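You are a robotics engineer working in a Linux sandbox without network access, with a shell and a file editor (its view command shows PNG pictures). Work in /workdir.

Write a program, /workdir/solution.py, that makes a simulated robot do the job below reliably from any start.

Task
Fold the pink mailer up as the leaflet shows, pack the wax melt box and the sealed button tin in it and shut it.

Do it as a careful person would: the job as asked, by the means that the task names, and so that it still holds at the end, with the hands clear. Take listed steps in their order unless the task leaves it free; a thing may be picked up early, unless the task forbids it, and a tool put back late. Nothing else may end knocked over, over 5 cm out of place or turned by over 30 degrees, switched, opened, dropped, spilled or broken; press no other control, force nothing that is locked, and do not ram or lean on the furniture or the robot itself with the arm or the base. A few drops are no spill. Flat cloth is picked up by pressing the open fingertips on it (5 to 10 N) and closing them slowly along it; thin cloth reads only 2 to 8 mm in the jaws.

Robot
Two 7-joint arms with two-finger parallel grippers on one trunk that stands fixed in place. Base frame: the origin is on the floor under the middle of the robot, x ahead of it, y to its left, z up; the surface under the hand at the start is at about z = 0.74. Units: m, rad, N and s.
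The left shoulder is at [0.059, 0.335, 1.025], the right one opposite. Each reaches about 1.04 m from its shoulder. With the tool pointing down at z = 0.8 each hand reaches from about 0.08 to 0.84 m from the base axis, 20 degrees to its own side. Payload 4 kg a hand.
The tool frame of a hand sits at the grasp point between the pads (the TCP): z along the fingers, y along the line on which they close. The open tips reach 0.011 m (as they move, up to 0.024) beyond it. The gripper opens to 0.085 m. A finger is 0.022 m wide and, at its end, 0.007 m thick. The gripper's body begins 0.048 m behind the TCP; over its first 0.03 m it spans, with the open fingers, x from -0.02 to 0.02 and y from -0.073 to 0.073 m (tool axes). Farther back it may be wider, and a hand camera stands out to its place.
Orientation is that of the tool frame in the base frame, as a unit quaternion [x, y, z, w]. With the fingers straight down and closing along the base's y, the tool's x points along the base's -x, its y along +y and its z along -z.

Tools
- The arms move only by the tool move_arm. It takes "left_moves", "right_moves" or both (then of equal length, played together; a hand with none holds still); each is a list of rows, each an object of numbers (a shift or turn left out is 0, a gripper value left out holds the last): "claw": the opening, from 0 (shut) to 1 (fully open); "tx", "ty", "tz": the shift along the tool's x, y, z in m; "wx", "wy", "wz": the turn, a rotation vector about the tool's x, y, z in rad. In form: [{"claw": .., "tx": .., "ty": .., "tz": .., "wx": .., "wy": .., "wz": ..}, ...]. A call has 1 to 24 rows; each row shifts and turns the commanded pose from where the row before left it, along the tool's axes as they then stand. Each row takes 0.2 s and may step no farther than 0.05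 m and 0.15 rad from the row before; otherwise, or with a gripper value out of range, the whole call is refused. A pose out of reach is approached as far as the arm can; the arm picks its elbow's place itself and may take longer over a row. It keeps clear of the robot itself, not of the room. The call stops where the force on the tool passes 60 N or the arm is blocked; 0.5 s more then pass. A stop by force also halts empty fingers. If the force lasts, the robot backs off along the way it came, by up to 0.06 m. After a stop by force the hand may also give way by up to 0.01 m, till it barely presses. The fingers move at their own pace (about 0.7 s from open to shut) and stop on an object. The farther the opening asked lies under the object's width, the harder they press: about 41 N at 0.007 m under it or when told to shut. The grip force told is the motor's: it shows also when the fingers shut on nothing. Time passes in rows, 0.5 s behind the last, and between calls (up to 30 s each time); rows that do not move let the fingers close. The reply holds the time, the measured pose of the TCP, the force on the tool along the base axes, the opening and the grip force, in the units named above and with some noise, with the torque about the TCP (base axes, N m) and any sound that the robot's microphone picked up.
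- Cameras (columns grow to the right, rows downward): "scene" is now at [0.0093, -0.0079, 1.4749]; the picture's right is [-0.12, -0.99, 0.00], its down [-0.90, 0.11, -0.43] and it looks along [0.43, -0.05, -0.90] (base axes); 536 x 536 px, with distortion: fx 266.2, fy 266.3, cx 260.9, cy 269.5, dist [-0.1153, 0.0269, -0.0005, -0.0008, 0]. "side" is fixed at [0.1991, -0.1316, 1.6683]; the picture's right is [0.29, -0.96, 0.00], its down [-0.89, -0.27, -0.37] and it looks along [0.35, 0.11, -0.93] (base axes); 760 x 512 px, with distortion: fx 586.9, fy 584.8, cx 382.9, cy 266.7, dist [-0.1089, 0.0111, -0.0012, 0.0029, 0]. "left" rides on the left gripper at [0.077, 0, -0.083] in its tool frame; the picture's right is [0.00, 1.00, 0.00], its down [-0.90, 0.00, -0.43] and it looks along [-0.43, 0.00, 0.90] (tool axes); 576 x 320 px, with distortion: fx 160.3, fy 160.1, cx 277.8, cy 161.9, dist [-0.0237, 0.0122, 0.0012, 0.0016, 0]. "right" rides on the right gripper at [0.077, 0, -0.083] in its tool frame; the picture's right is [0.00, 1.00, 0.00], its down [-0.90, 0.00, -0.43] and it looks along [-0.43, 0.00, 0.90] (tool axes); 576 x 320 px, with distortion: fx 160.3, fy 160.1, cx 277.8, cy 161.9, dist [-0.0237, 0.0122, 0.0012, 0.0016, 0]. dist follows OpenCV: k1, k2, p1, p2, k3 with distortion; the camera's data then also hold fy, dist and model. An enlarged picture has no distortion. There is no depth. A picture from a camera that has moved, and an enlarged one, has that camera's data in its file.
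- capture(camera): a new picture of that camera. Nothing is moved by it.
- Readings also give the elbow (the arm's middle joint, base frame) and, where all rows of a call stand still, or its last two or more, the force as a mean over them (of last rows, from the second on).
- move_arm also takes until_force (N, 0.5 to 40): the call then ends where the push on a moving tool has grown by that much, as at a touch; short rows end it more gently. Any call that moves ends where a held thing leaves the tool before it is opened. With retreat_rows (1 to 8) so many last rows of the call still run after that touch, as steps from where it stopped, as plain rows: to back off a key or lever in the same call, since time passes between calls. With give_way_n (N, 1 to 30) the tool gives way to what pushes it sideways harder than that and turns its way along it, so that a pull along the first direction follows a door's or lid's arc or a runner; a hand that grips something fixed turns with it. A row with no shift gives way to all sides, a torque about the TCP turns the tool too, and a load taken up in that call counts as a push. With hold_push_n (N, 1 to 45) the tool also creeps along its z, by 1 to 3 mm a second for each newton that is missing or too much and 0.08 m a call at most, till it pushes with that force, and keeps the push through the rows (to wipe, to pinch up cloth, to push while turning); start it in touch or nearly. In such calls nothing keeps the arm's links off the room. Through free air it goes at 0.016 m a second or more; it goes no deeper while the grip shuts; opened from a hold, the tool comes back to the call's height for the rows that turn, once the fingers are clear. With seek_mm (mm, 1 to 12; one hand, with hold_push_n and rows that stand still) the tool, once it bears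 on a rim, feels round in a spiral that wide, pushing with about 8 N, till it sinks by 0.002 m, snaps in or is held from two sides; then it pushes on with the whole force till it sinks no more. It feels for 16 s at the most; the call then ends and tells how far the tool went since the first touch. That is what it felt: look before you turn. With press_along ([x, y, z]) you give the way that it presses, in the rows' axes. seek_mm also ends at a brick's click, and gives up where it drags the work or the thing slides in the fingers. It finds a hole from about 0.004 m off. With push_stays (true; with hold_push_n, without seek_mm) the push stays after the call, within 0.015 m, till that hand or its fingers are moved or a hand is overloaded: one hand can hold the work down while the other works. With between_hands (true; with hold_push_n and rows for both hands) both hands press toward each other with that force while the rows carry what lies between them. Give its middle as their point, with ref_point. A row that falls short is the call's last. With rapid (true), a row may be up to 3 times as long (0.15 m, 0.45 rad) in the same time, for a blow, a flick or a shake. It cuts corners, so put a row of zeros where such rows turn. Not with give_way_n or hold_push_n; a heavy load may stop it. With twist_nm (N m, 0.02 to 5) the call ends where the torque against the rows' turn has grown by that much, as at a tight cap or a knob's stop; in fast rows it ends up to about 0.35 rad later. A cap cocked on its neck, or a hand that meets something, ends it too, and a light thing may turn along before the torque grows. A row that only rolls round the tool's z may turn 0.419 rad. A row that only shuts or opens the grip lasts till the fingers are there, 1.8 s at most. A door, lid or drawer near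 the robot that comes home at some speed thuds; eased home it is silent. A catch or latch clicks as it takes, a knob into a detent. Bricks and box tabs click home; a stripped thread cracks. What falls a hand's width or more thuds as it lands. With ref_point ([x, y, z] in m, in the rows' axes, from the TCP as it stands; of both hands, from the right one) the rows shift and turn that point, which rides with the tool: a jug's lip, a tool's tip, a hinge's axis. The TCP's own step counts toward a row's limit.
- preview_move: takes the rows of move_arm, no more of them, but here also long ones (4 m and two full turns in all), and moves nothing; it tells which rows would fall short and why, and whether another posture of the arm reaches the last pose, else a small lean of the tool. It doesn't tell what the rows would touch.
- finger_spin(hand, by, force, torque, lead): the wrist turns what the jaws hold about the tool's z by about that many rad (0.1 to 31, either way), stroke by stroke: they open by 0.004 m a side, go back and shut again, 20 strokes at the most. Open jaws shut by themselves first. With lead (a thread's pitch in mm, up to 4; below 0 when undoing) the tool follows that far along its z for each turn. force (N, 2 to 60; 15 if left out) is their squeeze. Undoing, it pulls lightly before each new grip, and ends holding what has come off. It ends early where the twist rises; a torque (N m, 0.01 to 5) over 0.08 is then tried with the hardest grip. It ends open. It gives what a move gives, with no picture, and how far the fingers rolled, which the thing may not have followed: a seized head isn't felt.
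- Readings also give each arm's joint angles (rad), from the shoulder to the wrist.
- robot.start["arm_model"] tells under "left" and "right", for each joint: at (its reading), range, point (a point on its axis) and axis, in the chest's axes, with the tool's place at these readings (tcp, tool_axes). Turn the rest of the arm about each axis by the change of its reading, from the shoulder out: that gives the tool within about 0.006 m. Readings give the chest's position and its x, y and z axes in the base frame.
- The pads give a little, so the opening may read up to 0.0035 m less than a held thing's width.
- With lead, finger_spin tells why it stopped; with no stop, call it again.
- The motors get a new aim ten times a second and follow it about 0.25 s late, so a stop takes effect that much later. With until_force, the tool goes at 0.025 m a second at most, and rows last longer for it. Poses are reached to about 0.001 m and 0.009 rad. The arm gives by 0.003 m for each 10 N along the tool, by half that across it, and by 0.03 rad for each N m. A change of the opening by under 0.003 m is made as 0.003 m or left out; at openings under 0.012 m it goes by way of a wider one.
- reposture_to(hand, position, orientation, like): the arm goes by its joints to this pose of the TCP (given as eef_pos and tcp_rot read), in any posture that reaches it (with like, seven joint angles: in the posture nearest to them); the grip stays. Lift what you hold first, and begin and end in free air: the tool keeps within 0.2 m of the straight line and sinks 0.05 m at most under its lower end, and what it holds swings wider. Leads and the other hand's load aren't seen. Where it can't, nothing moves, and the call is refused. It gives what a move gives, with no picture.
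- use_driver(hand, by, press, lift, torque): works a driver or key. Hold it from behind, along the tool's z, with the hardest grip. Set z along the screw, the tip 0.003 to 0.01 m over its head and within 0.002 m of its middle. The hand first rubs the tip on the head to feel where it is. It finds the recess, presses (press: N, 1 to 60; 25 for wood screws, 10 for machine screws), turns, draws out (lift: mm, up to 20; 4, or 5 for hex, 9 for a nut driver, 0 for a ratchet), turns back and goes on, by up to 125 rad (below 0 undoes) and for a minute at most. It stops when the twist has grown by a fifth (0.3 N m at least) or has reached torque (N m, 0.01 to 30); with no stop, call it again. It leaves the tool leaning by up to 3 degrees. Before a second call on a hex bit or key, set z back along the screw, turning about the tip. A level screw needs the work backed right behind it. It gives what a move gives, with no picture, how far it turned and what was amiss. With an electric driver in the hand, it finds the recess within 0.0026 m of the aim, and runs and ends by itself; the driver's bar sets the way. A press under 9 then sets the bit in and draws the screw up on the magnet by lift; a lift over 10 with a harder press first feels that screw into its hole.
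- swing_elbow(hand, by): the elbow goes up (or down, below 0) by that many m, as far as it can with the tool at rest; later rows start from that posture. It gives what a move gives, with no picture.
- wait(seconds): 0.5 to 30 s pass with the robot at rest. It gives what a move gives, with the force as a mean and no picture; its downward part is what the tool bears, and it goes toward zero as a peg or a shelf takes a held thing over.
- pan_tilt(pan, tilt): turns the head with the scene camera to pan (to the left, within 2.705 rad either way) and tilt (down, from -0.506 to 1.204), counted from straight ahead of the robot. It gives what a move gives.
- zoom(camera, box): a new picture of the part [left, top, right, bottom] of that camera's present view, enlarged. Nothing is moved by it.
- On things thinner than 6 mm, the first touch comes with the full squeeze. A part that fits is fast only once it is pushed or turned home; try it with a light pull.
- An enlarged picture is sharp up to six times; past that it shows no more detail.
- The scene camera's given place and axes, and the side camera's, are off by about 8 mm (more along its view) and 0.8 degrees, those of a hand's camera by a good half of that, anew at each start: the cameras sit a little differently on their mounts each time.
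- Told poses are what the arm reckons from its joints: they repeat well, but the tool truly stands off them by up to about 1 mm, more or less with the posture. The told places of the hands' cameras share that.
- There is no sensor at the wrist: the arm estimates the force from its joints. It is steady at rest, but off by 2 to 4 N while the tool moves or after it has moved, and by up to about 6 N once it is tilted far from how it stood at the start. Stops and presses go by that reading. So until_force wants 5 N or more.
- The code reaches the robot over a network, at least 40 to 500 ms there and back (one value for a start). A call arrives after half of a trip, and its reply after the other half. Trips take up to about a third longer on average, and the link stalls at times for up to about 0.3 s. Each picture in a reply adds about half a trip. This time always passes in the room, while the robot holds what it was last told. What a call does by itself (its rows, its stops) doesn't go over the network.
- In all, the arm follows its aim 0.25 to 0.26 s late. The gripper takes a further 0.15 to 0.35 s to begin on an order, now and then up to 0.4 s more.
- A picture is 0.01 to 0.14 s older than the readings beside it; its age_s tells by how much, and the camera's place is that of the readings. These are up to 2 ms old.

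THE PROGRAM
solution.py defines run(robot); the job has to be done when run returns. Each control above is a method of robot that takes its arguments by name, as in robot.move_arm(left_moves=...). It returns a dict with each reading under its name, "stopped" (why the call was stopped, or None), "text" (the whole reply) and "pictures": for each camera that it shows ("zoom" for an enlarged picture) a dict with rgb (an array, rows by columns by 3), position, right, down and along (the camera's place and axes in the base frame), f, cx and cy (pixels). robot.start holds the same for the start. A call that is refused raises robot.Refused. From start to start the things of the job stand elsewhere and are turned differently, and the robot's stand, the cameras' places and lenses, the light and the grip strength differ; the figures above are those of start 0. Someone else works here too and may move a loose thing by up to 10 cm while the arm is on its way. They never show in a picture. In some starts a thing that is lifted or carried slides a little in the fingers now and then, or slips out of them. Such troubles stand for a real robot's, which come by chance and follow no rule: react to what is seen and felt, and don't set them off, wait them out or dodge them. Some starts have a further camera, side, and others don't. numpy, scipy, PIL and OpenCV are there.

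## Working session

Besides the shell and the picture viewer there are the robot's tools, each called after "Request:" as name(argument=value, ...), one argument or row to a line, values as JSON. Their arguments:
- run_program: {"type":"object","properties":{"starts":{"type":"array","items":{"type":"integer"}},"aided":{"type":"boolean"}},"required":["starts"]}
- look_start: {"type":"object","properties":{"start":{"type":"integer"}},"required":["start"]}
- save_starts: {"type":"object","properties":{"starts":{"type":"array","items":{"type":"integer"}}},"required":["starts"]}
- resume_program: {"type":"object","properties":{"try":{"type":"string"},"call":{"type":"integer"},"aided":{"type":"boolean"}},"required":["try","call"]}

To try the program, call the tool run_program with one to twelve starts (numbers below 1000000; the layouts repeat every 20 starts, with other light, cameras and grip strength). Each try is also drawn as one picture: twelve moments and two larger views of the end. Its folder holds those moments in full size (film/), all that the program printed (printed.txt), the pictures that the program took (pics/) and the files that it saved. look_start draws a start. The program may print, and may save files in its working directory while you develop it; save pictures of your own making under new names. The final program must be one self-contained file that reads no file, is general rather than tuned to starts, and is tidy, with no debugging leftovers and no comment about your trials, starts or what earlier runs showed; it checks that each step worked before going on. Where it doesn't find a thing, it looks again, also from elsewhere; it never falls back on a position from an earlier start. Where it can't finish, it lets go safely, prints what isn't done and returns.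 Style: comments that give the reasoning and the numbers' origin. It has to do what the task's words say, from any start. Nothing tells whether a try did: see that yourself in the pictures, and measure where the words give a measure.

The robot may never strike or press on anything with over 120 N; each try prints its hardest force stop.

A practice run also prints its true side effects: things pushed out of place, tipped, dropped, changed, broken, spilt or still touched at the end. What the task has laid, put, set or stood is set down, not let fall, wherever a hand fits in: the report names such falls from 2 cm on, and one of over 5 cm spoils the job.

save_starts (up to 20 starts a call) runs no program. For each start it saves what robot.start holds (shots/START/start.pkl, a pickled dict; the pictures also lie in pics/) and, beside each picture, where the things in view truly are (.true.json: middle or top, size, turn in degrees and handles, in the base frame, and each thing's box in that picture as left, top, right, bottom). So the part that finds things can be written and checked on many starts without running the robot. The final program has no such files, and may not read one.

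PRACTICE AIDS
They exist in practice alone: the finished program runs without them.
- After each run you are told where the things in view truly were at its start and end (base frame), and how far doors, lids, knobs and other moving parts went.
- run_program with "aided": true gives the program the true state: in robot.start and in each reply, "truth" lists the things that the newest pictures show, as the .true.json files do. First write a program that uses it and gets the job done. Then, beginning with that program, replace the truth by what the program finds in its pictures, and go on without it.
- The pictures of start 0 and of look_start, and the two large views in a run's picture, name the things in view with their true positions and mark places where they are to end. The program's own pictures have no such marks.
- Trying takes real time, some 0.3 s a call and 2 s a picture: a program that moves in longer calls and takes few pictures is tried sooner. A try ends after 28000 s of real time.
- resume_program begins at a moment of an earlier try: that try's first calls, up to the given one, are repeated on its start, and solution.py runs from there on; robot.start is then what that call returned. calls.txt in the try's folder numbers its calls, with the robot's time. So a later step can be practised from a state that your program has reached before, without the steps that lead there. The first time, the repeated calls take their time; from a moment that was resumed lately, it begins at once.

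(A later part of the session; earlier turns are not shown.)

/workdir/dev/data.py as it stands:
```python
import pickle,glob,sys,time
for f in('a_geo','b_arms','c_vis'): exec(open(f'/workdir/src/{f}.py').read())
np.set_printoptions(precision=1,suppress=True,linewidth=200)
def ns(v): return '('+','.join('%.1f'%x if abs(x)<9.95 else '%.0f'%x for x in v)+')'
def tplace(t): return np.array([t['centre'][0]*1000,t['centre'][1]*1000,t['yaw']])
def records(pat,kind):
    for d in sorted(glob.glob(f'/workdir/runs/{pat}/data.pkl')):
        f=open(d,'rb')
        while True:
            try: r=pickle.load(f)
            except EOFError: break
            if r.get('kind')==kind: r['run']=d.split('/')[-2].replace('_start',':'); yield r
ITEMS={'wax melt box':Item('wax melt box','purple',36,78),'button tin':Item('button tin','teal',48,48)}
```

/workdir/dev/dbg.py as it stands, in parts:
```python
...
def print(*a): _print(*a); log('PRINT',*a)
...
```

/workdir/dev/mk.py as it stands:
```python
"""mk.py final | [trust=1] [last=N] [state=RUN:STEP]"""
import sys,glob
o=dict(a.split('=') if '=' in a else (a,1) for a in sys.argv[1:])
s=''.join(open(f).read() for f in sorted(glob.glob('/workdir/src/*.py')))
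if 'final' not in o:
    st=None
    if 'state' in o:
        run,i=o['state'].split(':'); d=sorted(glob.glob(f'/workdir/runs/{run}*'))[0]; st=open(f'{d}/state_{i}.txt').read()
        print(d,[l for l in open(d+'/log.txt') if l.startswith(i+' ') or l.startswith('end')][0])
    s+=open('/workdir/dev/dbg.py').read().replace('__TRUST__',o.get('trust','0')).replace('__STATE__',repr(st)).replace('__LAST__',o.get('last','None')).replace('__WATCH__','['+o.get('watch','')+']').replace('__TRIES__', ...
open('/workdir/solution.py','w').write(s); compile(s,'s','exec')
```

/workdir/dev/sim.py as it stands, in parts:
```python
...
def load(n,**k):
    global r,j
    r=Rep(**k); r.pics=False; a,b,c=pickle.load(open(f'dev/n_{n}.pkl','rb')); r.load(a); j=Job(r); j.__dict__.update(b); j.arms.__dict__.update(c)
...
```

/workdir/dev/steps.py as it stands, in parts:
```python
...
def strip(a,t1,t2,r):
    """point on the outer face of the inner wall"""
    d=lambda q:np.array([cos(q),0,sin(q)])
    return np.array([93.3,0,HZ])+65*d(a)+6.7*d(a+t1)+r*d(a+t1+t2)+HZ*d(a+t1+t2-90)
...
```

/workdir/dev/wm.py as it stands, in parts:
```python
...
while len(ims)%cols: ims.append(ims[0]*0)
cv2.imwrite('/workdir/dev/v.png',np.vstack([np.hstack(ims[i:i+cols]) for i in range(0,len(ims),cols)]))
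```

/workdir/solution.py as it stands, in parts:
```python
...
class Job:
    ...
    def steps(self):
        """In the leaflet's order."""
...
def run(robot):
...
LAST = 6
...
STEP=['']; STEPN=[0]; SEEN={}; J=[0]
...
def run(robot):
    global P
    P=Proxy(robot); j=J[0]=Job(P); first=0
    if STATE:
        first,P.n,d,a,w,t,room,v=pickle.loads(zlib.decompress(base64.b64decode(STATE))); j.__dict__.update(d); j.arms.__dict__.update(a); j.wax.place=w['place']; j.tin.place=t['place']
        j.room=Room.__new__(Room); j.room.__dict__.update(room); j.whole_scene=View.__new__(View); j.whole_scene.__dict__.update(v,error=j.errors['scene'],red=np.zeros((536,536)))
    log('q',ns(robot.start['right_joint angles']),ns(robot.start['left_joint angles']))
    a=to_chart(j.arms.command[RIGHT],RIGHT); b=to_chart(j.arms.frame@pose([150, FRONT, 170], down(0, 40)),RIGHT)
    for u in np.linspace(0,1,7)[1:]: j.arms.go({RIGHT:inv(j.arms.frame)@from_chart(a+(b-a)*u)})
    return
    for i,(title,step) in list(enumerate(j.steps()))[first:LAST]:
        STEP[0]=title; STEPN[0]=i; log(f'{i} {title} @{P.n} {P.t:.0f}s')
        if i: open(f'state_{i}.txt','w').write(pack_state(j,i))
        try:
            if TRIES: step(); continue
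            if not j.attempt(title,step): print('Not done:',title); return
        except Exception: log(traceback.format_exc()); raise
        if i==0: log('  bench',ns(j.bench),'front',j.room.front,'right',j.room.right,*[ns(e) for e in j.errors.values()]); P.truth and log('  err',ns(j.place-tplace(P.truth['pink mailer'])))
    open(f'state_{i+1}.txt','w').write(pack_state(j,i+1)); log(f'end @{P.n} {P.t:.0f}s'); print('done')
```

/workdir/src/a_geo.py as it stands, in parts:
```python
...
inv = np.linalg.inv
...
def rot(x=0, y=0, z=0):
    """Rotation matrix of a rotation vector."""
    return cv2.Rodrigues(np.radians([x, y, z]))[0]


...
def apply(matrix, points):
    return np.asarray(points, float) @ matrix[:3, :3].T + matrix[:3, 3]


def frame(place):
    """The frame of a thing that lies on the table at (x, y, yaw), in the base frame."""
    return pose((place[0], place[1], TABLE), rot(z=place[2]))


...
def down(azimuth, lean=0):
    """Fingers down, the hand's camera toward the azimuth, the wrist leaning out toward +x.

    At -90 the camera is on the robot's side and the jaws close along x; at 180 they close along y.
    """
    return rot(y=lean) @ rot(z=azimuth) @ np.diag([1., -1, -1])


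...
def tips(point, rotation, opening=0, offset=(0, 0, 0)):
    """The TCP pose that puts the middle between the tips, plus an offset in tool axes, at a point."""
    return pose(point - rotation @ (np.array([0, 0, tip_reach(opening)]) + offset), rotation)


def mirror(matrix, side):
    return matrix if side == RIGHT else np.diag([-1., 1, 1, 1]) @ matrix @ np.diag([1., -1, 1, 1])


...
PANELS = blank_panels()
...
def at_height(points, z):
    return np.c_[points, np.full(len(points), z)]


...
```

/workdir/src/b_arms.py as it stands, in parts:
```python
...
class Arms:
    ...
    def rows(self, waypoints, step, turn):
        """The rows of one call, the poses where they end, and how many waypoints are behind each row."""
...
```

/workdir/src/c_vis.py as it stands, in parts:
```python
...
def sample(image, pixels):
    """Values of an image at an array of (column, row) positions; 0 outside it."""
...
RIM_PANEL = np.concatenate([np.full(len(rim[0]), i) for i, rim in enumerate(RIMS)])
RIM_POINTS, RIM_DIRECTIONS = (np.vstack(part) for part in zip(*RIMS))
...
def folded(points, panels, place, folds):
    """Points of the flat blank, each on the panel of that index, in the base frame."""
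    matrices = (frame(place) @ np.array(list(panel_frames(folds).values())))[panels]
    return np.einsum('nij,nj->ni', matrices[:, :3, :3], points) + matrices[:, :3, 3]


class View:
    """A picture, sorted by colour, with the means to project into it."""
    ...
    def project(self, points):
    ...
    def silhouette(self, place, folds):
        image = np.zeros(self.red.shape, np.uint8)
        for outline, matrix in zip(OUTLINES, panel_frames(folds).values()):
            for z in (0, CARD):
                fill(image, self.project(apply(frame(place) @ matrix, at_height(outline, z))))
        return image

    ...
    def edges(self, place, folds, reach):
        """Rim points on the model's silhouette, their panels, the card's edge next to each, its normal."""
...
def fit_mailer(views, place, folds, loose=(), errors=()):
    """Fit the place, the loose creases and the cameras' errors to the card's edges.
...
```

Request:
resume_program(
  try="036_start0",
  call=98,
  aided=true,
)

```text
start 0: the program crashed; ended at 214 s after 18 calls; force stops 0; side effects: order box front is still touched; picture: runs/039_start0/film.png
truly, at the start (base frame, m): pink mailer middle [0.445, -0.039, 0.741], turned -104.0 degrees; wax melt box middle [0.638, 0.145, 0.748], turned -112.0 degrees; pink mailer inside top [0.449, -0.04, 0.743], turned -104.0 degrees; sealed button tin middle [0.599, -0.323, 0.748], turned -141.0 degrees; pink mailer right back ear middle [0.5, -0.168, 0.741], turned to 0.0 degrees (shut 90.0, open 0.0); pink mailer right inner wall middle [0.399, -0.231, 0.741], turned to 0.0 degrees (shut 90.0, open 0.0); pink mailer right wall top middle [0.407, -0.196, 0.741], turned to 0.0 degrees (shut 90.0, open 0.0); pink mailer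 right outer wall middle [0.416, -0.161, 0.741], turned to -0.0 degrees (shut 90.0, open 0.0); pink mailer right lid wing middle [0.584, -0.181, 0.741], turned to 0.0 degrees (shut 90.0, open 0.0); pink mailer right front ear middle [0.338, -0.129, 0.741], turned to -0.0 degrees (shut 90.0, open 0.0); pink mailer back wall middle [0.528, -0.059, 0.741], turned to -0.0 degrees (shut 90.0, open 0.0); pink mailer left inner wall middle [0.492, 0.153, 0.741], turned to 0.0 degrees (shut 90.0, open 0.0); pink mailer left wall top middle [0.484, 0.118, 0.741], turned to 0.0 degrees (shut 90.0, open 0.0); pink mailer left front ear middle [0.391, 0.091, 0.741], turned to -0.0 degrees (shut 90.0, open 0.0); pink mailer lid middle [0.609, -0.079, 0.741], turned to -0.0 degrees (shut 90.0, open 0.0); pink mailer left outer wall middle [0.475, 0.084, 0.741], turned to -0.0 degrees (shut 90.0, open 0.0)
truly, at the end (base frame, m): pink mailer middle [0.455, 0.004, 0.742], turned -90.0 degrees; wax melt box middle [0.652, 0.2, 0.748], turned -150.0 degrees; pink mailer inside top [0.459, 0.004, 0.743], turned -90.0 degrees; sealed button tin middle [0.599, -0.323, 0.748], turned -141.0 degrees; pink mailer front wall middle [0.402, 0.004, 0.774], turned to 89.8 degrees (shut 90.0, open 0.0); pink mailer left front ear middle [0.403, 0.117, 0.773], turned to -0.9 degrees (shut 90.0, open 0.0); pink mailer back wall middle [0.513, 0.004, 0.774], turned to 80.5 degrees (shut 90.0, open 0.0); pink mailer left outer wall middle [0.456, 0.13, 0.742], turned to 0.1 degrees (shut 90.0, open 0.0); pink mailer right front ear middle [0.425, -0.092, 0.773], turned to 75.6 degrees (shut 90.0, open 0.0); pink mailer right back ear middle [0.49, -0.089, 0.776], turned to 83.9 degrees (shut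 90.0, open 0.0); pink mailer left back ear middle [0.524, 0.114, 0.77], turned to -26.8 degrees (shut 90.0, open 0.0); pink mailer left wall top middle [0.456, 0.166, 0.742], turned to 1.1 degrees (shut 90.0, open 0.0); pink mailer lid middle [0.548, 0.004, 0.847], turned to -26.4 degrees (shut 90.0, open 0.0); pink mailer right lid wing middle [0.548, -0.102, 0.847], turned to 0.2 degrees (shut 90.0, open 0.0); pink mailer right wall top middle [0.454, -0.158, 0.742], turned to -0.0 degrees (shut 90.0, open 0.0); pink mailer right outer wall middle [0.455, -0.122, 0.742], turned to 0.0 degrees (shut 90.0, open 0.0)
truly, parts that move: pink mailer right back ear turns from 90 (shut) to 0 (open) degrees: 0 at the start, -55 to 161 on the way, 83.9 at the end; pink mailer right inner wall turns from 90 (shut) to 0 (open) degrees: 0 at the start, 0 to 0 on the way, 0 at the end; pink mailer right wall top turns from 90 (shut) to 0 (open) degrees: 0 at the start, 0 to 0 on the way, -0 at the end; pink mailer right outer wall turns from 90 (shut) to 0 (open) degrees: -0 at the start, -0 to 0.6 on the way, 0 at the end; pink mailer right lid wing turns from 90 (shut) to 0 (open) degrees: 0 at the start, 0 to 5 on the way, 0.2 at the end; pink mailer right front ear turns from 90 (shut) to 0 (open) degrees: -0 at the start, -5 to 145.4 on the way, 75.6 at the end; pink mailer back wall turns from 90 (shut) to 0 (open) degrees: -0 at the start, -0.4 to 155.2 on the way, 80.5 at the end; pink mailer left inner wall turns from 90 (shut) to 0 (open) degrees: 0 at the start, 0 to 0 on the way, 0 at the end
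Traceback (most recent call last):
  File "solution.py", line 1409, in run
    for u in np.linspace(0,1,7)[1:]: j.arms.go({RIGHT:inv(j.arms.frame)@from_chart(a+(b-a)*u)})
                                     ~~~~~~~~~^^^^^^^^^^^^^^^^^^^^^^^^^^^^^^^^^^^^^^^^^^^^^^^^^
  File "solution.py", line 302, in go
    raise Failed('a pose is out of reach')
<run_path>.Failed: a pose is out of reach
```

```bash
cd /workdir && cat runs/039_start0/log.txt | cut -c1-200
```

```text
q (-0.1,0.7,0.0,2.0,2.1,-0.9,-0.6) (0.2,0.7,-0.3,2.1,-0.7,0.3,-1.4)
   99w r(172,-8.4,108)F(-0.8,1.4,1.4)w0.0 q(-0.0,0.6,0.1,2.0,2.1,-0.9,-1.1) M(-2.5,-1.3,2.0,-0.0) back=80 front=90 Lbe=-27 Rbe=84 Rfe=76
   101w r(168,-18,119)F(-0.8,2.1,1.8)w0.0 q(0.1,0.6,0.2,2.1,2.1,-1.0,-1.6) M(-2.5,-1.3,2.0,-0.0)
   103w r(163,-27,133)F(0.1,2.9,-0.4)w0.0 q(0.1,0.6,0.3,2.1,2.1,-1.0,-2.2) M(-2.5,-1.3,2.0,-0.0)
   105w r(159,-35,146)F(-1.0,2.2,0.8)w0.0 q(0.2,0.5,0.4,2.1,2.1,-1.0,-2.7) M(-2.5,-1.3,2.0,-0.0)
   107w r(155,-44,159)F(-0.3,2.0,0.8)w0.0 q(0.7,0.7,1.1,2.1,1.9,-1.5,-3.1) M(-2.5,-1.3,2.0,-0.0) lid=-26
   109w r(155,-47,162)F(-2.0,2.5,1.8)w0.0 q(0.8,1.1,1.6,2.2,1.8,-2.0,-3.1) M(-2.5,-1.3,2.0,-0.0)
   110> right SHORT: row 2 (row 2: joint 6, 7; short by 0.004 m and 0.122 rad) | r(0.8,1.1,1.6,2.2,1.8,-2.0,-3.1)
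   111w r(155,-48,162)F(-1.8,1.8,2.0)w0.0 q(0.8,1.1,1.6,2.2,1.8,-2.0,-3.1) M(-2.5,-1.3,2.0,-0.0)
   112> right SHORT: row 1 (row 1: joint 6, 7; short by 0.004 m and 0.122 rad) | r(0.8,1.1,1.6,2.2,1.8,-2.0,-3.1)
   113w r(156,-49,162)F(-2.9,1.9,1.9)w0.0 q(0.8,1.1,1.6,2.2,1.8,-2.0,-3.1) M(-2.5,-1.3,2.0,-0.0)
   114> right SHORT: row 1 (row 1: joint 6, 7; short by 0.004 m and 0.122 rad) | r(0.8,1.1,1.6,2.2,1.8,-2.0,-3.1)
   115w r(156,-49,162)F(-2.6,2.4,2.1)w0.0 q(0.8,1.1,1.6,2.2,1.8,-2.0,-3.1) M(-2.5,-1.3,2.0,-0.0)
   116> right SHORT: row 1 (row 1: joint 6, 7; short by 0.004 m and 0.122 rad) | r(0.8,1.1,1.6,2.2,1.8,-2.0,-3.1)
```

```bash
cd /workdir && cat > dev/probe.py <<'E'
"""probe.py 'mk args' 'code': run code after restoring the state, with watch on"""
import sys,subprocess
subprocess.run(['python3','/workdir/dev/mk.py',*sys.argv[1].split()])
s=open('/workdir/solution.py').read()
code=''.join('    '+l+'\n' for l in sys.argv[2].strip('\n').split('\n'))
s=s.replace("    for i,(title,step) in list(enumerate(j.steps()))[first:LAST]:","    STEP[0]='probe'; STEPN[0]=first\n"+code+"    return\n    for i,(title,step) in list(enumerate(j.steps()))[first:LAST]:")
open('/workdir/solution.py','w').write(s); compile(s,'s','exec')
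E
python3 dev/probe.py "trust=1 state=036_start0:5 watch=5" "
a=j.arms
a.go({RIGHT:pose([300,-60,250],a.aim(RIGHT)[:3,:3])})
for k in range(2):
    try:
        a.reposture(RIGHT); log(a.reading['time_s'],a.reading['text'][-500:])
    except robot.Refused as e: log('REFUSED',e)
j.move(RIGHT,READY)
for d in(-.05,-.1,.05):
    a.note(robot.swing_elbow(hand='right',by=d)); log(a.reading['time_s'],ns(a.reading['right_joint angles']),a.reading['right_elbow'],a.reading['right_eef_pos'])
"
```

```text
/workdir/runs/036_start0 5 fold the left ears @98 192s
```

Request:
resume_program(
  try="036_start0",
  call=98,
  aided=true,
)

```text
start 0: the program ran to its end; ended at 216 s after 9 calls; force stops 0; side effects: order box front is still touched; picture: runs/040_start0/film.png
truly, at the start (base frame, m): pink mailer middle [0.445, -0.039, 0.741], turned -104.0 degrees; wax melt box middle [0.638, 0.145, 0.748], turned -112.0 degrees; pink mailer inside top [0.449, -0.04, 0.743], turned -104.0 degrees; sealed button tin middle [0.599, -0.323, 0.748], turned -141.0 degrees; pink mailer right back ear middle [0.5, -0.168, 0.741], turned to 0.0 degrees (shut 90.0, open 0.0); pink mailer right inner wall middle [0.399, -0.231, 0.741], turned to 0.0 degrees (shut 90.0, open 0.0); pink mailer right wall top middle [0.407, -0.196, 0.741], turned to 0.0 degrees (shut 90.0, open 0.0); pink mailer right outer wall middle [0.416, -0.161, 0.741], turned to -0.0 degrees (shut 90.0, open 0.0); pink mailer right lid wing middle [0.584, -0.181, 0.741], turned to 0.0 degrees (shut 90.0, open 0.0); pink mailer right front ear middle [0.338, -0.129, 0.741], turned to -0.0 degrees (shut 90.0, open 0.0); pink mailer back wall middle [0.528, -0.059, 0.741], turned to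 -0.0 degrees (shut 90.0, open 0.0); pink mailer left inner wall middle [0.492, 0.153, 0.741], turned to 0.0 degrees (shut 90.0, open 0.0); pink mailer left wall top middle [0.484, 0.118, 0.741], turned to 0.0 degrees (shut 90.0, open 0.0); pink mailer left front ear middle [0.391, 0.091, 0.741], turned to -0.0 degrees (shut 90.0, open 0.0); pink mailer lid middle [0.609, -0.079, 0.741], turned to -0.0 degrees (shut 90.0, open 0.0); pink mailer left outer wall middle [0.475, 0.084, 0.741], turned to -0.0 degrees (shut 90.0, open 0.0)
truly, at the end (base frame, m): pink mailer middle [0.455, 0.004, 0.742], turned -90.0 degrees; wax melt box middle [0.652, 0.2, 0.748], turned -150.0 degrees; pink mailer inside top [0.459, 0.004, 0.743], turned -90.0 degrees; sealed button tin middle [0.599, -0.323, 0.748], turned -141.0 degrees; pink mailer front wall middle [0.403, 0.004, 0.774], turned to 89.8 degrees (shut 90.0, open 0.0); pink mailer left front ear middle [0.403, 0.117, 0.773], turned to -0.9 degrees (shut 90.0, open 0.0); pink mailer back wall middle [0.513, 0.004, 0.774], turned to 80.5 degrees (shut 90.0, open 0.0); pink mailer left outer wall middle [0.456, 0.13, 0.742], turned to 0.1 degrees (shut 90.0, open 0.0); pink mailer right front ear middle [0.425, -0.092, 0.773], turned to 75.6 degrees (shut 90.0, open 0.0); pink mailer right back ear middle [0.49, -0.088, 0.776], turned to 83.9 degrees (shut 90.0, open 0.0); pink mailer left back ear middle [0.524, 0.114, 0.77], turned to -26.8 degrees (shut 90.0, open 0.0); pink mailer left wall top middle [0.456, 0.166, 0.742], turned to 1.1 degrees (shut 90.0, open 0.0); pink mailer lid middle [0.548, 0.004, 0.847], turned to -26.4 degrees (shut 90.0, open 0.0); pink mailer right outer wall middle [0.455, -0.122,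 0.742], turned to 0.0 degrees (shut 90.0, open 0.0); pink mailer left lid wing middle [0.548, 0.11, 0.847], turned to 1.3 degrees (shut 90.0, open 0.0); pink mailer left inner wall middle [0.456, 0.201, 0.743], turned to 1.1 degrees (shut 90.0, open 0.0)
truly, parts that move: pink mailer right back ear turns from 90 (shut) to 0 (open) degrees: 0 at the start, 0 to 83.9 on the way, 83.9 at the end; pink mailer right inner wall turns from 90 (shut) to 0 (open) degrees: 0 at the start, 0 to 0 on the way, 0 at the end; pink mailer right wall top turns from 90 (shut) to 0 (open) degrees: 0 at the start, 0 to 0 on the way, -0 at the end; pink mailer right outer wall turns from 90 (shut) to 0 (open) degrees: -0 at the start, -0 to -0 on the way, 0 at the end; pink mailer right lid wing turns from 90 (shut) to 0 (open) degrees: 0 at the start, 0 to 0.2 on the way, 0.2 at the end; pink mailer right front ear turns from 90 (shut) to 0 (open) degrees: -0 at the start, -0 to 75.6 on the way, 75.6 at the end; pink mailer back wall turns from 90 (shut) to 0 (open) degrees: -0 at the start, -0 to 80.5 on the way, 80.5 at the end; pink mailer left inner wall turns from 90 (shut) to 0 (open) degrees: 0 at the start, 0 to 1.1 on the way, 1.1 at the end
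```

```bash
cd /workdir && cat runs/040_start0/log.txt | cut -c1-260
```

```text
   99w r(300,-60,251)F(-0.5,2.0,0.9)w0.0 q(-0.3,0.3,0.2,1.9,2.5,-1.4,-0.8) M(-2.5,-1.3,2.0,-0.0) back=80 front=90 Lbe=-27 lid=-26 Rbe=84 Rfe=76
208.1 6, -0.695, 0.274, -1.367]
left_elbow: [0.3211, 0.279, 1.3509]
right_eef_pos: [0.4305, -0.3002, 1.0201]
right_tcp_rot: [0.0, 1.0, -0.001, 0.002]
right_ft_force: [1.9, 2.0, -0.2]
right_torque: [-0.03, 0.24, -0.08]
right_opening: 0.0
right_finger_force: 33.2
right_joint angles: [-0.674, 0.318, -0.986, 1.721, 0.281, 1.251, 2.765]
right_elbow: [0.1539, -0.4151, 1.426]
chest position: [-0.0, 0.0001, 1.0249]
chest axes: [[1.0, 0.0, 0.0], [0.0, 1.0, 0.0], [0.0, 0.0, 1.0]]
head pan, tilt: [-0.002, 1.101]
209.2 068, -0.695, 0.274, -1.365]
left_elbow: [0.3211, 0.279, 1.3509]
right_eef_pos: [0.4305, -0.3003, 1.02]
right_tcp_rot: [0.0, 1.0, -0.001, 0.002]
right_ft_force: [1.8, 2.0, -0.1]
right_torque: [-0.01, 0.25, -0.07]
right_opening: 0.0
right_finger_force: 33.3
right_joint angles: [-0.674, 0.318, -0.986, 1.721, 0.281, 1.251, 2.765]
right_elbow: [0.1539, -0.4151, 1.426]
chest position: [-0.0, 0.0001, 1.0249]
chest axes: [[1.0, 0.0, 0.0], [0.0, 1.0, 0.0], [0.0, 0.0, 1.0]]
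head pan, tilt: [-0.002, 1.101]
   103w r(249,-41,175)F(-0.2,1.4,-0.4)w0.0 q(-0.4,0.5,-0.9,1.9,0.4,0.9,2.5) M(-2.5,-1.3,2.0,-0.0)
213.1 (-0.6,0.7,-1.3,1.9,0.7,1.1,2.2) [0.263, -0.488, 1.3578] [0.4155, -0.2482, 0.9143]
214.9 (-0.6,1.0,-1.7,1.9,1.0,1.5,1.8) [0.3351, -0.5511, 1.2552] [0.4154, -0.2482, 0.9142]
216.3 (-0.7,0.9,-1.5,1.9,0.9,1.3,2.0) [0.307, -0.534, 1.2979] [0.4155, -0.2482, 0.9144]
```

```bash
cd /workdir && cat > dev/ov.py <<'E'
"""ov.py PAT "[('038:5',117)]": true model over the measure views"""
exec(open('/workdir/dev/data.py').read()); rows=[]
def true_folds(r):
    f=dict(r['before'][1]); f.update({k:t['now'] for k,t in r['truth'].items() if 'now' in t and k in r['fresh']}); return f
if __name__=='__main__':
  for r in records(sys.argv[1],'measure'):
    if (r['run'],r['call']) not in eval(sys.argv[2]): continue
    f=true_folds(r); p=tplace(r['truth']['pink mailer']); ims=[]
    for a in r['views']:
        v=View(*a); im=a[0]['rgb'].copy()
        if len(sys.argv)>3: im=(im*.5+np.dstack([v.vote>0,v.vote<0,v.table])*110).astype(np.uint8)
        for c in cv2.findContours(v.silhouette(p,f),cv2.RETR_LIST,cv2.CHAIN_APPROX_NONE)[0]: cv2.polylines(im,[c],True,(255,255,0),1)
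        for q in v.edges(p,f,6)[2]: cv2.circle(im,tuple(map(int,q)),2,(0,0,255),-1)
        ims.append(cv2.resize(im,(int(im.shape[1]*340/im.shape[0]),340),interpolation=cv2.INTER_AREA))
    rows.append(np.hstack(ims))
  w=max(r.shape[1] for r in rows); cv2.imwrite('/workdir/dev/v.png',np.vstack([np.pad(r,((0,0),(0,w-r.shape[1]),(0,0))) for r in rows])[:,:,::-1])
E
python3 dev/ov.py '03[68]*' "[('038:5',117),('036:9',134),('036:9',159)]"
```

```text
(no output)
```

View /workdir/dev/v.png

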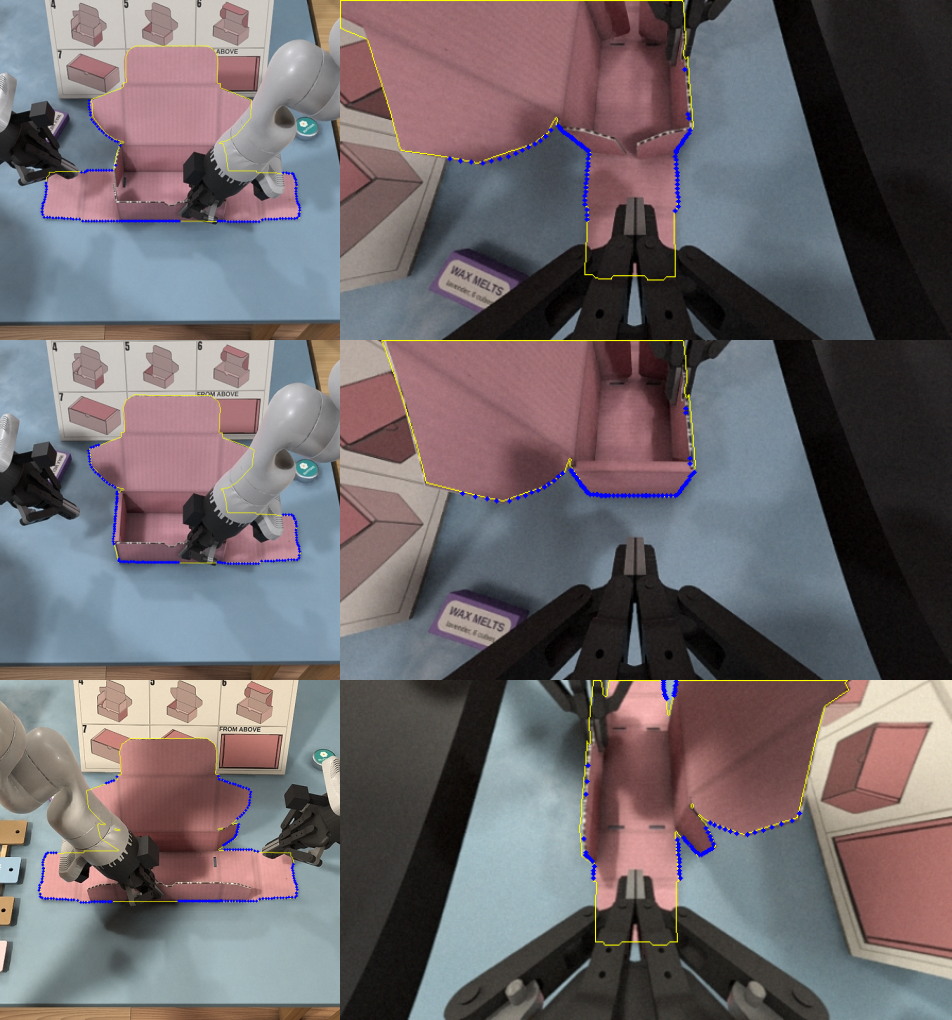

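```bash
cd /workdir && python3 dev/ov.py '03[68]*' "[('038:5',117),('036:9',134),('036:0',89)]" votes
```

```text
(no output)
```

View /workdir/dev/v.png

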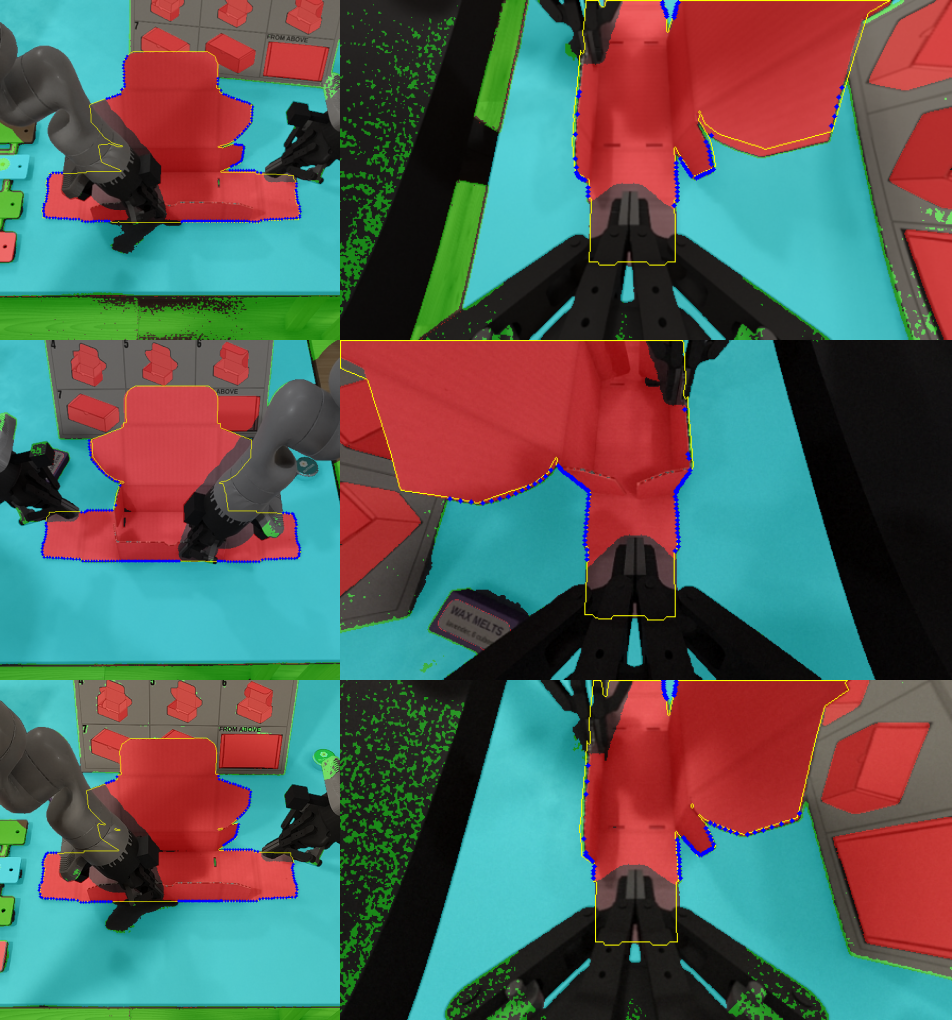

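```bash
cd /workdir && ls runs/036_start0/pics | head -24 | tr '\n' ' '; head -20 runs/036_start0/calls.txt | tr '\n' ';'; for f in $(ls runs/036_start0/pics/*.json | head -9); do echo $f; tr -d ' \n' <$f | cut -c1-420; echo; done; cat dev/v4.py
```

```text
000_left.json 000_left.png 000_right.json 000_right.png 000_scene.json 000_scene.png 000_side.json 000_side.png 006_scene.json 006_scene.png 007_zoom.json 007_zoom.png 009_right.json 009_right.png 012_right.json 012_right.png 016_left.json 016_left.png 018_left.json 018_left.png 021_zoom.json 021_zoom.png 023_zoom.json 023_zoom.png 1 1.6 s reposture_to;2 3.7 s reposture_to;3 5.2 s pan_tilt;4 7.2 s move_arm;5 7.5 s capture;6 8.5 s zoom;7 11.3 s move_arm;8 11.6 s capture;9 14.8 s move_arm;10 15.2 s capture;11 18.6 s move_arm;12 21.6 s move_arm;13 21.9 s capture;14 25.4 s move_arm;15 25.8 s capture;16 30.1 s move_arm;17 30.4 s zoom;18 33.8 s move_arm;19 34.2 s zoom;20 35.5 s move_arm;runs/036_start0/pics/000_left.json
{"position":[0.3511,0.1674,1.1525],"right":[-0.0004,1.0,-0.0021],"down":[0.9023,0.0012,0.4312],"along":[0.4312,-0.0017,-0.9023],"f":160.3,"cx":277.8,"cy":161.9,"fy":160.1,"dist":[-0.0237,0.0122,0.0012,0.0016,0],"model":"radial","age_s":0.117}

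runs/036_start0/pics/000_right.json
{"position":[0.4093,-0.2443,1.0958],"right":[0.0013,1.0,-0.0012],"down":[0.9022,-0.0007,0.4313],"along":[0.4313,-0.0016,-0.9022],"f":160.3,"cx":277.8,"cy":161.9,"fy":160.1,"dist":[-0.0237,0.0122,0.0012,0.0016,0],"model":"radial","age_s":0.127}

runs/036_start0/pics/000_scene.json
{"position":[0.0093,-0.0079,1.4749],"right":[-0.12,-0.9928,0.0],"down":[-0.8962,0.1083,-0.4303],"along":[0.4272,-0.0516,-0.9027],"f":266.2,"cx":260.9,"cy":269.5,"fy":266.3,"dist":[-0.1153,0.0269,-0.0005,-0.0008,0],"model":"radial","age_s":0.136}

runs/036_start0/pics/000_side.json
{"position":[0.1991,-0.1316,1.6683],"right":[0.2894,-0.9572,0.0],"down":[-0.8908,-0.2693,-0.3661],"along":[0.3504,0.1059,-0.9306],"f":586.9,"cx":382.9,"cy":266.7,"fy":584.8,"dist":[-0.1089,0.0111,-0.0012,0.0029,0],"model":"radial","age_s":0.117}

runs/036_start0/pics/006_scene.json
{"position":[0.0117,-0.0001,1.4766],"right":[-0.0016,-1.0,0.0],"down":[-0.8916,0.0014,-0.4529],"along":[0.4529,-0.0007,-0.8916],"f":266.2,"cx":260.9,"cy":269.5,"fy":266.3,"dist":[-0.1153,0.0269,-0.0005,-0.0008,0],"model":"radial","age_s":0.122}

runs/036_start0/pics/007_zoom.json
{"position":[0.0117,-0.0001,1.4766],"right":[-0.0016,-1.0,0.0],"down":[-0.8916,0.0014,-0.4529],"along":[0.4529,-0.0007,-0.8916],"f":719.5,"cx":250.0,"cy":342.8,"age_s":0.133}

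runs/036_start0/pics/009_right.json
{"position":[0.3869,-0.2212,1.0177],"right":[-0.0024,1.0,-0.005],"down":[0.9025,0.0043,0.4307],"along":[0.4307,-0.0034,-0.9025],"f":160.3,"cx":277.8,"cy":161.9,"fy":160.1,"dist":[-0.0237,0.0122,0.0012,0.0016,0],"model":"radial","age_s":0.116}

runs/036_start0/pics/012_right.json
{"position":[0.4633,0.0861,1.0467],"right":[1.0,0.0036,-0.0014],"down":[0.0038,-0.9008,0.4342],"along":[0.0003,-0.4342,-0.9008],"f":160.3,"cx":277.8,"cy":161.9,"fy":160.1,"dist":[-0.0237,0.0122,0.0012,0.0016,0],"model":"radial","age_s":0.113}

runs/036_start0/pics/016_left.json
{"position":[0.3867,0.1208,1.0171],"right":[0.0028,1.0,0.0022],"down":[0.903,-0.0035,0.4296],"along":[0.4295,0.0008,-0.9031],"f":160.3,"cx":277.8,"cy":161.9,"fy":160.1,"dist":[-0.0237,0.0122,0.0012,0.0016,0],"model":"radial","age_s":0.121}

import pickle,time,sys,glob,json
for f in('a_geo','b_arms','c_vis'): exec(open(f'src/{f}.py').read())
np.set_printoptions(precision=1,suppress=True,linewidth=200)
items=[Item('wax melt box','purple',36,78),Item('sealed button tin','teal',48,48)]
def tp(r,n):
    t=[t for t in r['truth'] if t['name']==n]; return np.array([*np.array(t[0]['centre'][:2])*1000,t[0]['yaw']]) if t else None
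ims=[]
for s in(3,4,9,12,16,18):
    D=pickle.load(open(f'runs/033_start{s}/data.pkl','rb')); E={c:np.zeros(6) for c in('scene','left','right')}
    V=lambda d:View(list(d[2]['pictures'].values())[0],E[d[1]])
    t0=time.time(); z=V(D[1]); p,sc=search_mailer(z,np.array([450,0,-90.]),{},200,180); t1=time.time()
    vs=[z]+[V(d) for d in D[2:6]]; p1,_,n=fit_mailer(vs[:1],p,{}); p2,_,n=fit_mailer(vs,p1,{},errors=list(E.values())); p2,_,n=fit_mailer(vs,p2,{},errors=list(E.values())); t2=time.time()
    o=f'{s} {sc:.2f} {p2-tp(D[1][2],"pink mailer")} n{n} t{t1-t0:.1f},{t2-t1:.1f}'
    for it in items: it.place=it.find(z,(560,0),480); o+=f' {it.name[:3]} {it.place-tp(D[1][2],it.name) if it.place is not None else None}'
    print(o)
    for k,d in enumerate([d for d in D if d[0].startswith('hover')]):
        it=items[k//4]; t=tp(d[2],it.name)
        if t is None: print('   no truth',end=''); continue
        f=it.find(V(d),t[:2]+20,150); print('  ',None if f is None else np.r_[(f-t)[:2],wrap((f-t)[2],-90,180)*(k<4)],end='')
    print()
    R=Room(z,np.vstack([apply(frame(p2),panel_points({}))[:,:2]]+[i.footprint(i.place) for i in items]))
    g=R.nearest_free(np.array([440,0,-90.]),panel_points({},20)); print('   room',R.front,R.right,g)
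    im=np.dstack([(R.distance>0)*120+(R.distance>14)*100]*3).astype(np.uint8)
    for c in R.cells(apply(frame(g),panel_points({},4))).astype(int): im[c[1],c[0]]=(0,0,255)
    ims.append(im.transpose(1,0,2)[::-1,::-1])
cv2.imwrite('dev/v.png',np.vstack([np.hstack(ims[:3]),np.hstack(ims[3:])]))
```

```bash
cd /workdir && cat > dev/cal.py <<'E'
exec(open('/workdir/dev/data.py').read()); import json
def pic(f):
    d=json.load(open(f[:-4]+'.json')); d['rgb']=cv2.imread(f)[:,:,::-1]; return d
def survey(run):
    fs=sorted(f for f in glob.glob(f'/workdir/runs/{run}/pics/*.png') if '/000_' not in f and 'scene' not in f and 'side' not in f)
    k=[i for i,f in enumerate(fs) if 'zoom' in f][1]
    E={c:np.zeros(6) for c in('zoom','left','right')}
    return [View(pic(f),E[f.split('_')[-1][:-4]]) for f in fs[:k]],E
if __name__=='__main__':
  for run in sys.argv[1:]:
    vs,E=survey(run); t=tplace(next(records(run,'measure'))['truth']['pink mailer'])
    print(run,t,'raw',*[ns(fit_mailer([v],t,{})[0]-t) for v in vs])
    p=t+(1,1,.5)
    for i in range(3):
        p,_,n=fit_mailer(vs,p,{},errors=list(E.values())); print('  ',ns(p-t),n,*[ns(e) for e in E.values()])
    o=[]
    for v in vs:
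        a,b,c,d=v.edges(p,{},3); m=((v.project(folded(a,b,p,{}))-c)*d).sum(1); o.append(f'{len(m)}:{m.mean():.2f}±{m.std():.2f}'+ns(fit_mailer([v],p,{})[0]-p))
    print('  ',*o)
E
python3 dev/cal.py 036_start0 036_start5 036_start9 035_start16 035_start1
```

```text
036_start0 [ 445.  -39. -104.] raw (-0.6,1.2,0.4) (-1.6,-7.6,0.4) (-2.7,2.8,0.5) (-3.2,-0.3,-0.0) (-0.1,-4.4,-0.0)
   (2.2,-2.1,0.7) 1431 (9.2,7.6,-4.9,0.6,-0.4,-0.3) (-5.0,2.0,3.1,0.1,0.4,-0.7) (3.2,3.4,1.2,-0.2,0.3,-0.2)
   (2.2,-2.1,0.7) 1431 (9.2,7.7,-4.9,0.6,-0.4,-0.3) (-5.0,2.0,3.1,0.1,0.4,-0.7) (3.1,3.4,1.2,-0.2,0.3,-0.2)
   (2.2,-2.1,0.7) 1431 (9.2,7.7,-4.9,0.6,-0.4,-0.3) (-5.0,2.0,3.1,0.1,0.4,-0.7) (3.1,3.4,1.2,-0.2,0.3,-0.2)
   328:-0.16±0.51(0.0,0.0,-0.0) 273:-0.12±0.42(-0.1,-0.3,-0.0) 273:-0.18±0.35(0.2,-0.1,0.0) 287:-0.15±0.40(-0.1,0.0,0.0) 272:-0.13±0.38(0.1,0.3,0.0)
036_start5 [ 453. -127.  -40.] raw (-27,-9.5,-0.2) (6.0,-5.5,0.5) (-5.6,-3.8,-0.8) (-1.5,0.2,0.1) (0.1,-0.5,0.0)
   (-0.4,0.5,-0.2) 1348 (-3.5,-12,3.3,0.8,-0.6,0.2) (1.3,1.0,3.9,0.3,-0.4,0.1) (1.9,1.6,-12,0.2,-0.2,-0.0)
   (-0.4,0.5,-0.2) 1352 (-3.6,-12,3.2,0.8,-0.5,0.2) (1.3,1.0,3.9,0.3,-0.4,0.1) (1.8,1.6,-12,0.2,-0.2,-0.1)
   (-0.4,0.5,-0.2) 1353 (-3.6,-12,3.2,0.8,-0.5,0.2) (1.3,1.0,3.9,0.3,-0.4,0.1) (1.8,1.6,-12,0.2,-0.2,-0.1)
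   328:-0.16±0.40(-0.0,-0.0,0.0) 247:-0.14±0.39(-0.4,-0.3,-0.1) 259:-0.20±0.47(0.4,-0.5,-0.1) 254:-0.25±0.40(-0.3,0.4,0.1) 263:-0.08±0.34(0.3,0.2,-0.1)
036_start9 [468. -27.  39.] raw (16,-2.7,0.2) (-9.4,-1.0,0.5) (-1.3,6.6,0.4) (-1.6,-2.9,0.4) (-3.2,-1.9,0.0)
   (-1.0,0.1,-0.1) 1382 (-6.7,7.2,14,-0.5,0.6,0.7) (0.1,-2.6,7.3,-0.0,-0.4,0.1) (0.2,5.4,6.8,0.4,0.2,0.8)
   (-1.0,0.1,-0.1) 1380 (-6.7,7.2,14,-0.5,0.6,0.7) (0.0,-2.7,7.3,-0.0,-0.4,0.0) (0.2,5.4,6.8,0.4,0.2,0.8)
   (-1.0,0.1,-0.1) 1377 (-6.6,7.1,14,-0.6,0.6,0.7) (0.0,-2.7,7.3,-0.0,-0.4,0.0) (0.2,5.4,6.8,0.4,0.2,0.8)
   330:-0.14±0.38(0.0,0.0,0.0) 241:-0.30±0.48(-0.6,-0.5,-0.1) 251:-0.08±0.50(0.2,-0.4,-0.1) 270:-0.20±0.46(-0.1,0.6,0.1) 288:-0.08±0.47(0.7,0.5,0.0)
035_start16 [ 390.   67. -102.] raw (-12,-0.6,0.4) (1.5,-2.2,-0.8) (2.7,0.8,0.2) (0.3,-0.7,-0.6) (1.1,1.0,-0.6)
   (0.7,0.8,-0.4) 1348 (-1.9,-4.4,0.5,0.4,0.1,0.8) (-0.4,-0.9,1.2,0.0,0.1,-0.2) (-2.3,5.9,-6.9,0.2,0.3,0.2)
   (0.6,0.8,-0.4) 1346 (-1.8,-4.4,0.5,0.4,0.1,0.8) (-0.4,-0.9,1.2,0.0,0.1,-0.2) (-2.3,5.9,-6.9,0.2,0.3,0.2)
   (0.6,0.8,-0.4) 1347 (-1.8,-4.4,0.5,0.4,0.1,0.8) (-0.4,-0.9,1.2,0.0,0.1,-0.2) (-2.3,5.9,-6.9,0.3,0.3,0.2)
   313:-0.16±0.47(-0.0,-0.0,0.0) 253:-0.07±0.38(0.1,0.2,-0.0) 242:-0.16±0.33(-0.1,0.1,0.0) 283:-0.09±0.36(0.1,-0.1,0.0) 259:-0.17±0.35(-0.0,-0.1,-0.0)Traceback (most recent call last):
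  File "/workdir/dev/cal.py", line 11, in <module>
    vs,E=survey(run); t=tplace(next(records(run,'measure'))['truth']['pink mailer'])
                               ~~~~^^^^^^^^^^^^^^^^^^^^^^^^
StopIteration
```

```bash
cd /workdir && cat > dev/design.py <<'E'
exec(open('/workdir/dev/data.py').read()); rng=np.random.default_rng(0)
CAM=np.array([[0,1,0],[-.9023,0,-.4312],[-.4312,0,.9023]])
class V(View):
    def __init__(s,T,err):
        s.error=err; s.origin=apply(T,(77,0,-83)); s.axes=CAM@T[:3,:3].T; s.focal=np.array([160.,160]); s.centre=np.array([278,162.]); s.lens=np.zeros(5); s.red=np.zeros((320,576))
def study(poses,yaw):
    ob=np.array([455,0,-90.]); place=np.r_[(ob[:2]+(60,0))-rot(z=yaw)[:2,:2]@(0,60),yaw]; rows=[];N=[]
    P=folded(at_height(RIM_POINTS,0),RIM_PANEL,place,{}); Dn=at_height(RIM_DIRECTIONS,0)@rot(z=yaw+90).T
    nv=2*len(poses); k=0
    for ci,side in enumerate((1,-1)):
        for p in poses:
            e=np.zeros(6); v=V(frame(ob)@mirror(p,side),e); u=v.project(P); sil=v.silhouette(place,{})
            t=v.project(P+np.cross(Dn,(0,0,1)))-u; n=t[:,::-1]*(1,-1); n/=np.linalg.norm(n,axis=1,keepdims=True)
            ok=(np.abs(sample(sil,u+3*n)-sample(sil,u-3*n))>.9)&(np.abs(u-(288,160))<(280,152)).all(1)&(u[:,1]<190+np.abs(u[:,0]-278)*.5)
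            J=np.zeros((len(P),3+12+6*nv+len(PANELS)*2))
            for i in range(3): J[:,i]=((v.project(folded(at_height(RIM_POINTS,0),RIM_PANEL,place+np.eye(3)[i]*.01,{}))-u)*n).sum(1)*100
            for i in range(6):
                e[i]=.01; J[:,3+6*ci+i]=J[:,15+6*k+i]=((v.project(P)-u)*n).sum(1)*100; e[i]=0
            for i in range(len(PANELS)):
                for a in(0,1): J[:,15+6*nv+2*i+a]=((v.project(P+np.eye(3)[a])-u)*n).sum(1)*(RIM_PANEL==i)
            rows.append(J[ok]); k+=1
    J=np.vstack(rows); A=J[:,:15]; H=np.linalg.inv(A.T@A+np.diag(1/np.array([10,10,5]+[5,5,5,.5,.5,.5]*2)**2)); G=H@A.T
    sd=np.r_[np.tile([.3,.3,.3,.06,.06,.06],nv),np.full(2*len(PANELS),.4)]
    B=G@J[:,15:]*sd; C=B@B.T+.16*G@G.T; R=(G@A-np.eye(15))[:,3:]*np.array([4,4,4,.4,.4,.4]*2); C+=R@R.T
    return np.sqrt(np.diag(C))
t=lambda x,y,z,a,l=0:tips([x,y,z],down(a,l))
for name,ps in dict(now=[t(170,20,170,-90),t(-60,20,200,180)],
  opp=[t(100,20,170,-90),t(100,120,170,90)],
  three=[t(170,20,170,-90),t(-60,20,200,180),t(120,120,130,90)],
  three2=[t(170,20,170,-90),t(-40,20,130,-90),t(100,120,150,90)],
  four=[t(170,20,170,-90),t(-40,20,110,-90),t(-60,40,200,180),t(120,120,110,90)],
  low=[t(150,20,100,-90),t(-60,40,100,180),t(120,120,100,90)],
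  four2=[t(150,0,120,-90),t(0,40,120,180),t(100,120,120,90),t(120,40,160,0)],
  ).items():
    r=np.mean([study(ps,y) for y in(-104,-40,39)],0); print(name,np.round(r[:3],2).tolist(),np.round(r[3:9],2).tolist())
E
python3 dev/design.py
```

```text
now [0.45, 0.72, 0.34] [1.19, 1.0, 0.53, 0.09, 0.17, 0.3]
opp [0.29, 0.3, 0.14] [0.51, 0.53, 0.35, 0.08, 0.09, 0.13]
three [0.26, 0.26, 0.1] [0.39, 0.49, 0.33, 0.08, 0.06, 0.1]
three2 [0.25, 0.27, 0.11] [0.46, 0.48, 0.32, 0.08, 0.07, 0.1]
four [0.23, 0.24, 0.1] [0.43, 0.47, 0.29, 0.08, 0.07, 0.09]
low [0.24, 0.24, 0.1] [0.37, 0.34, 0.27, 0.07, 0.07, 0.1]
four2 [0.22, 0.22, 0.1] [0.37, 0.37, 0.27, 0.07, 0.06, 0.09]
```

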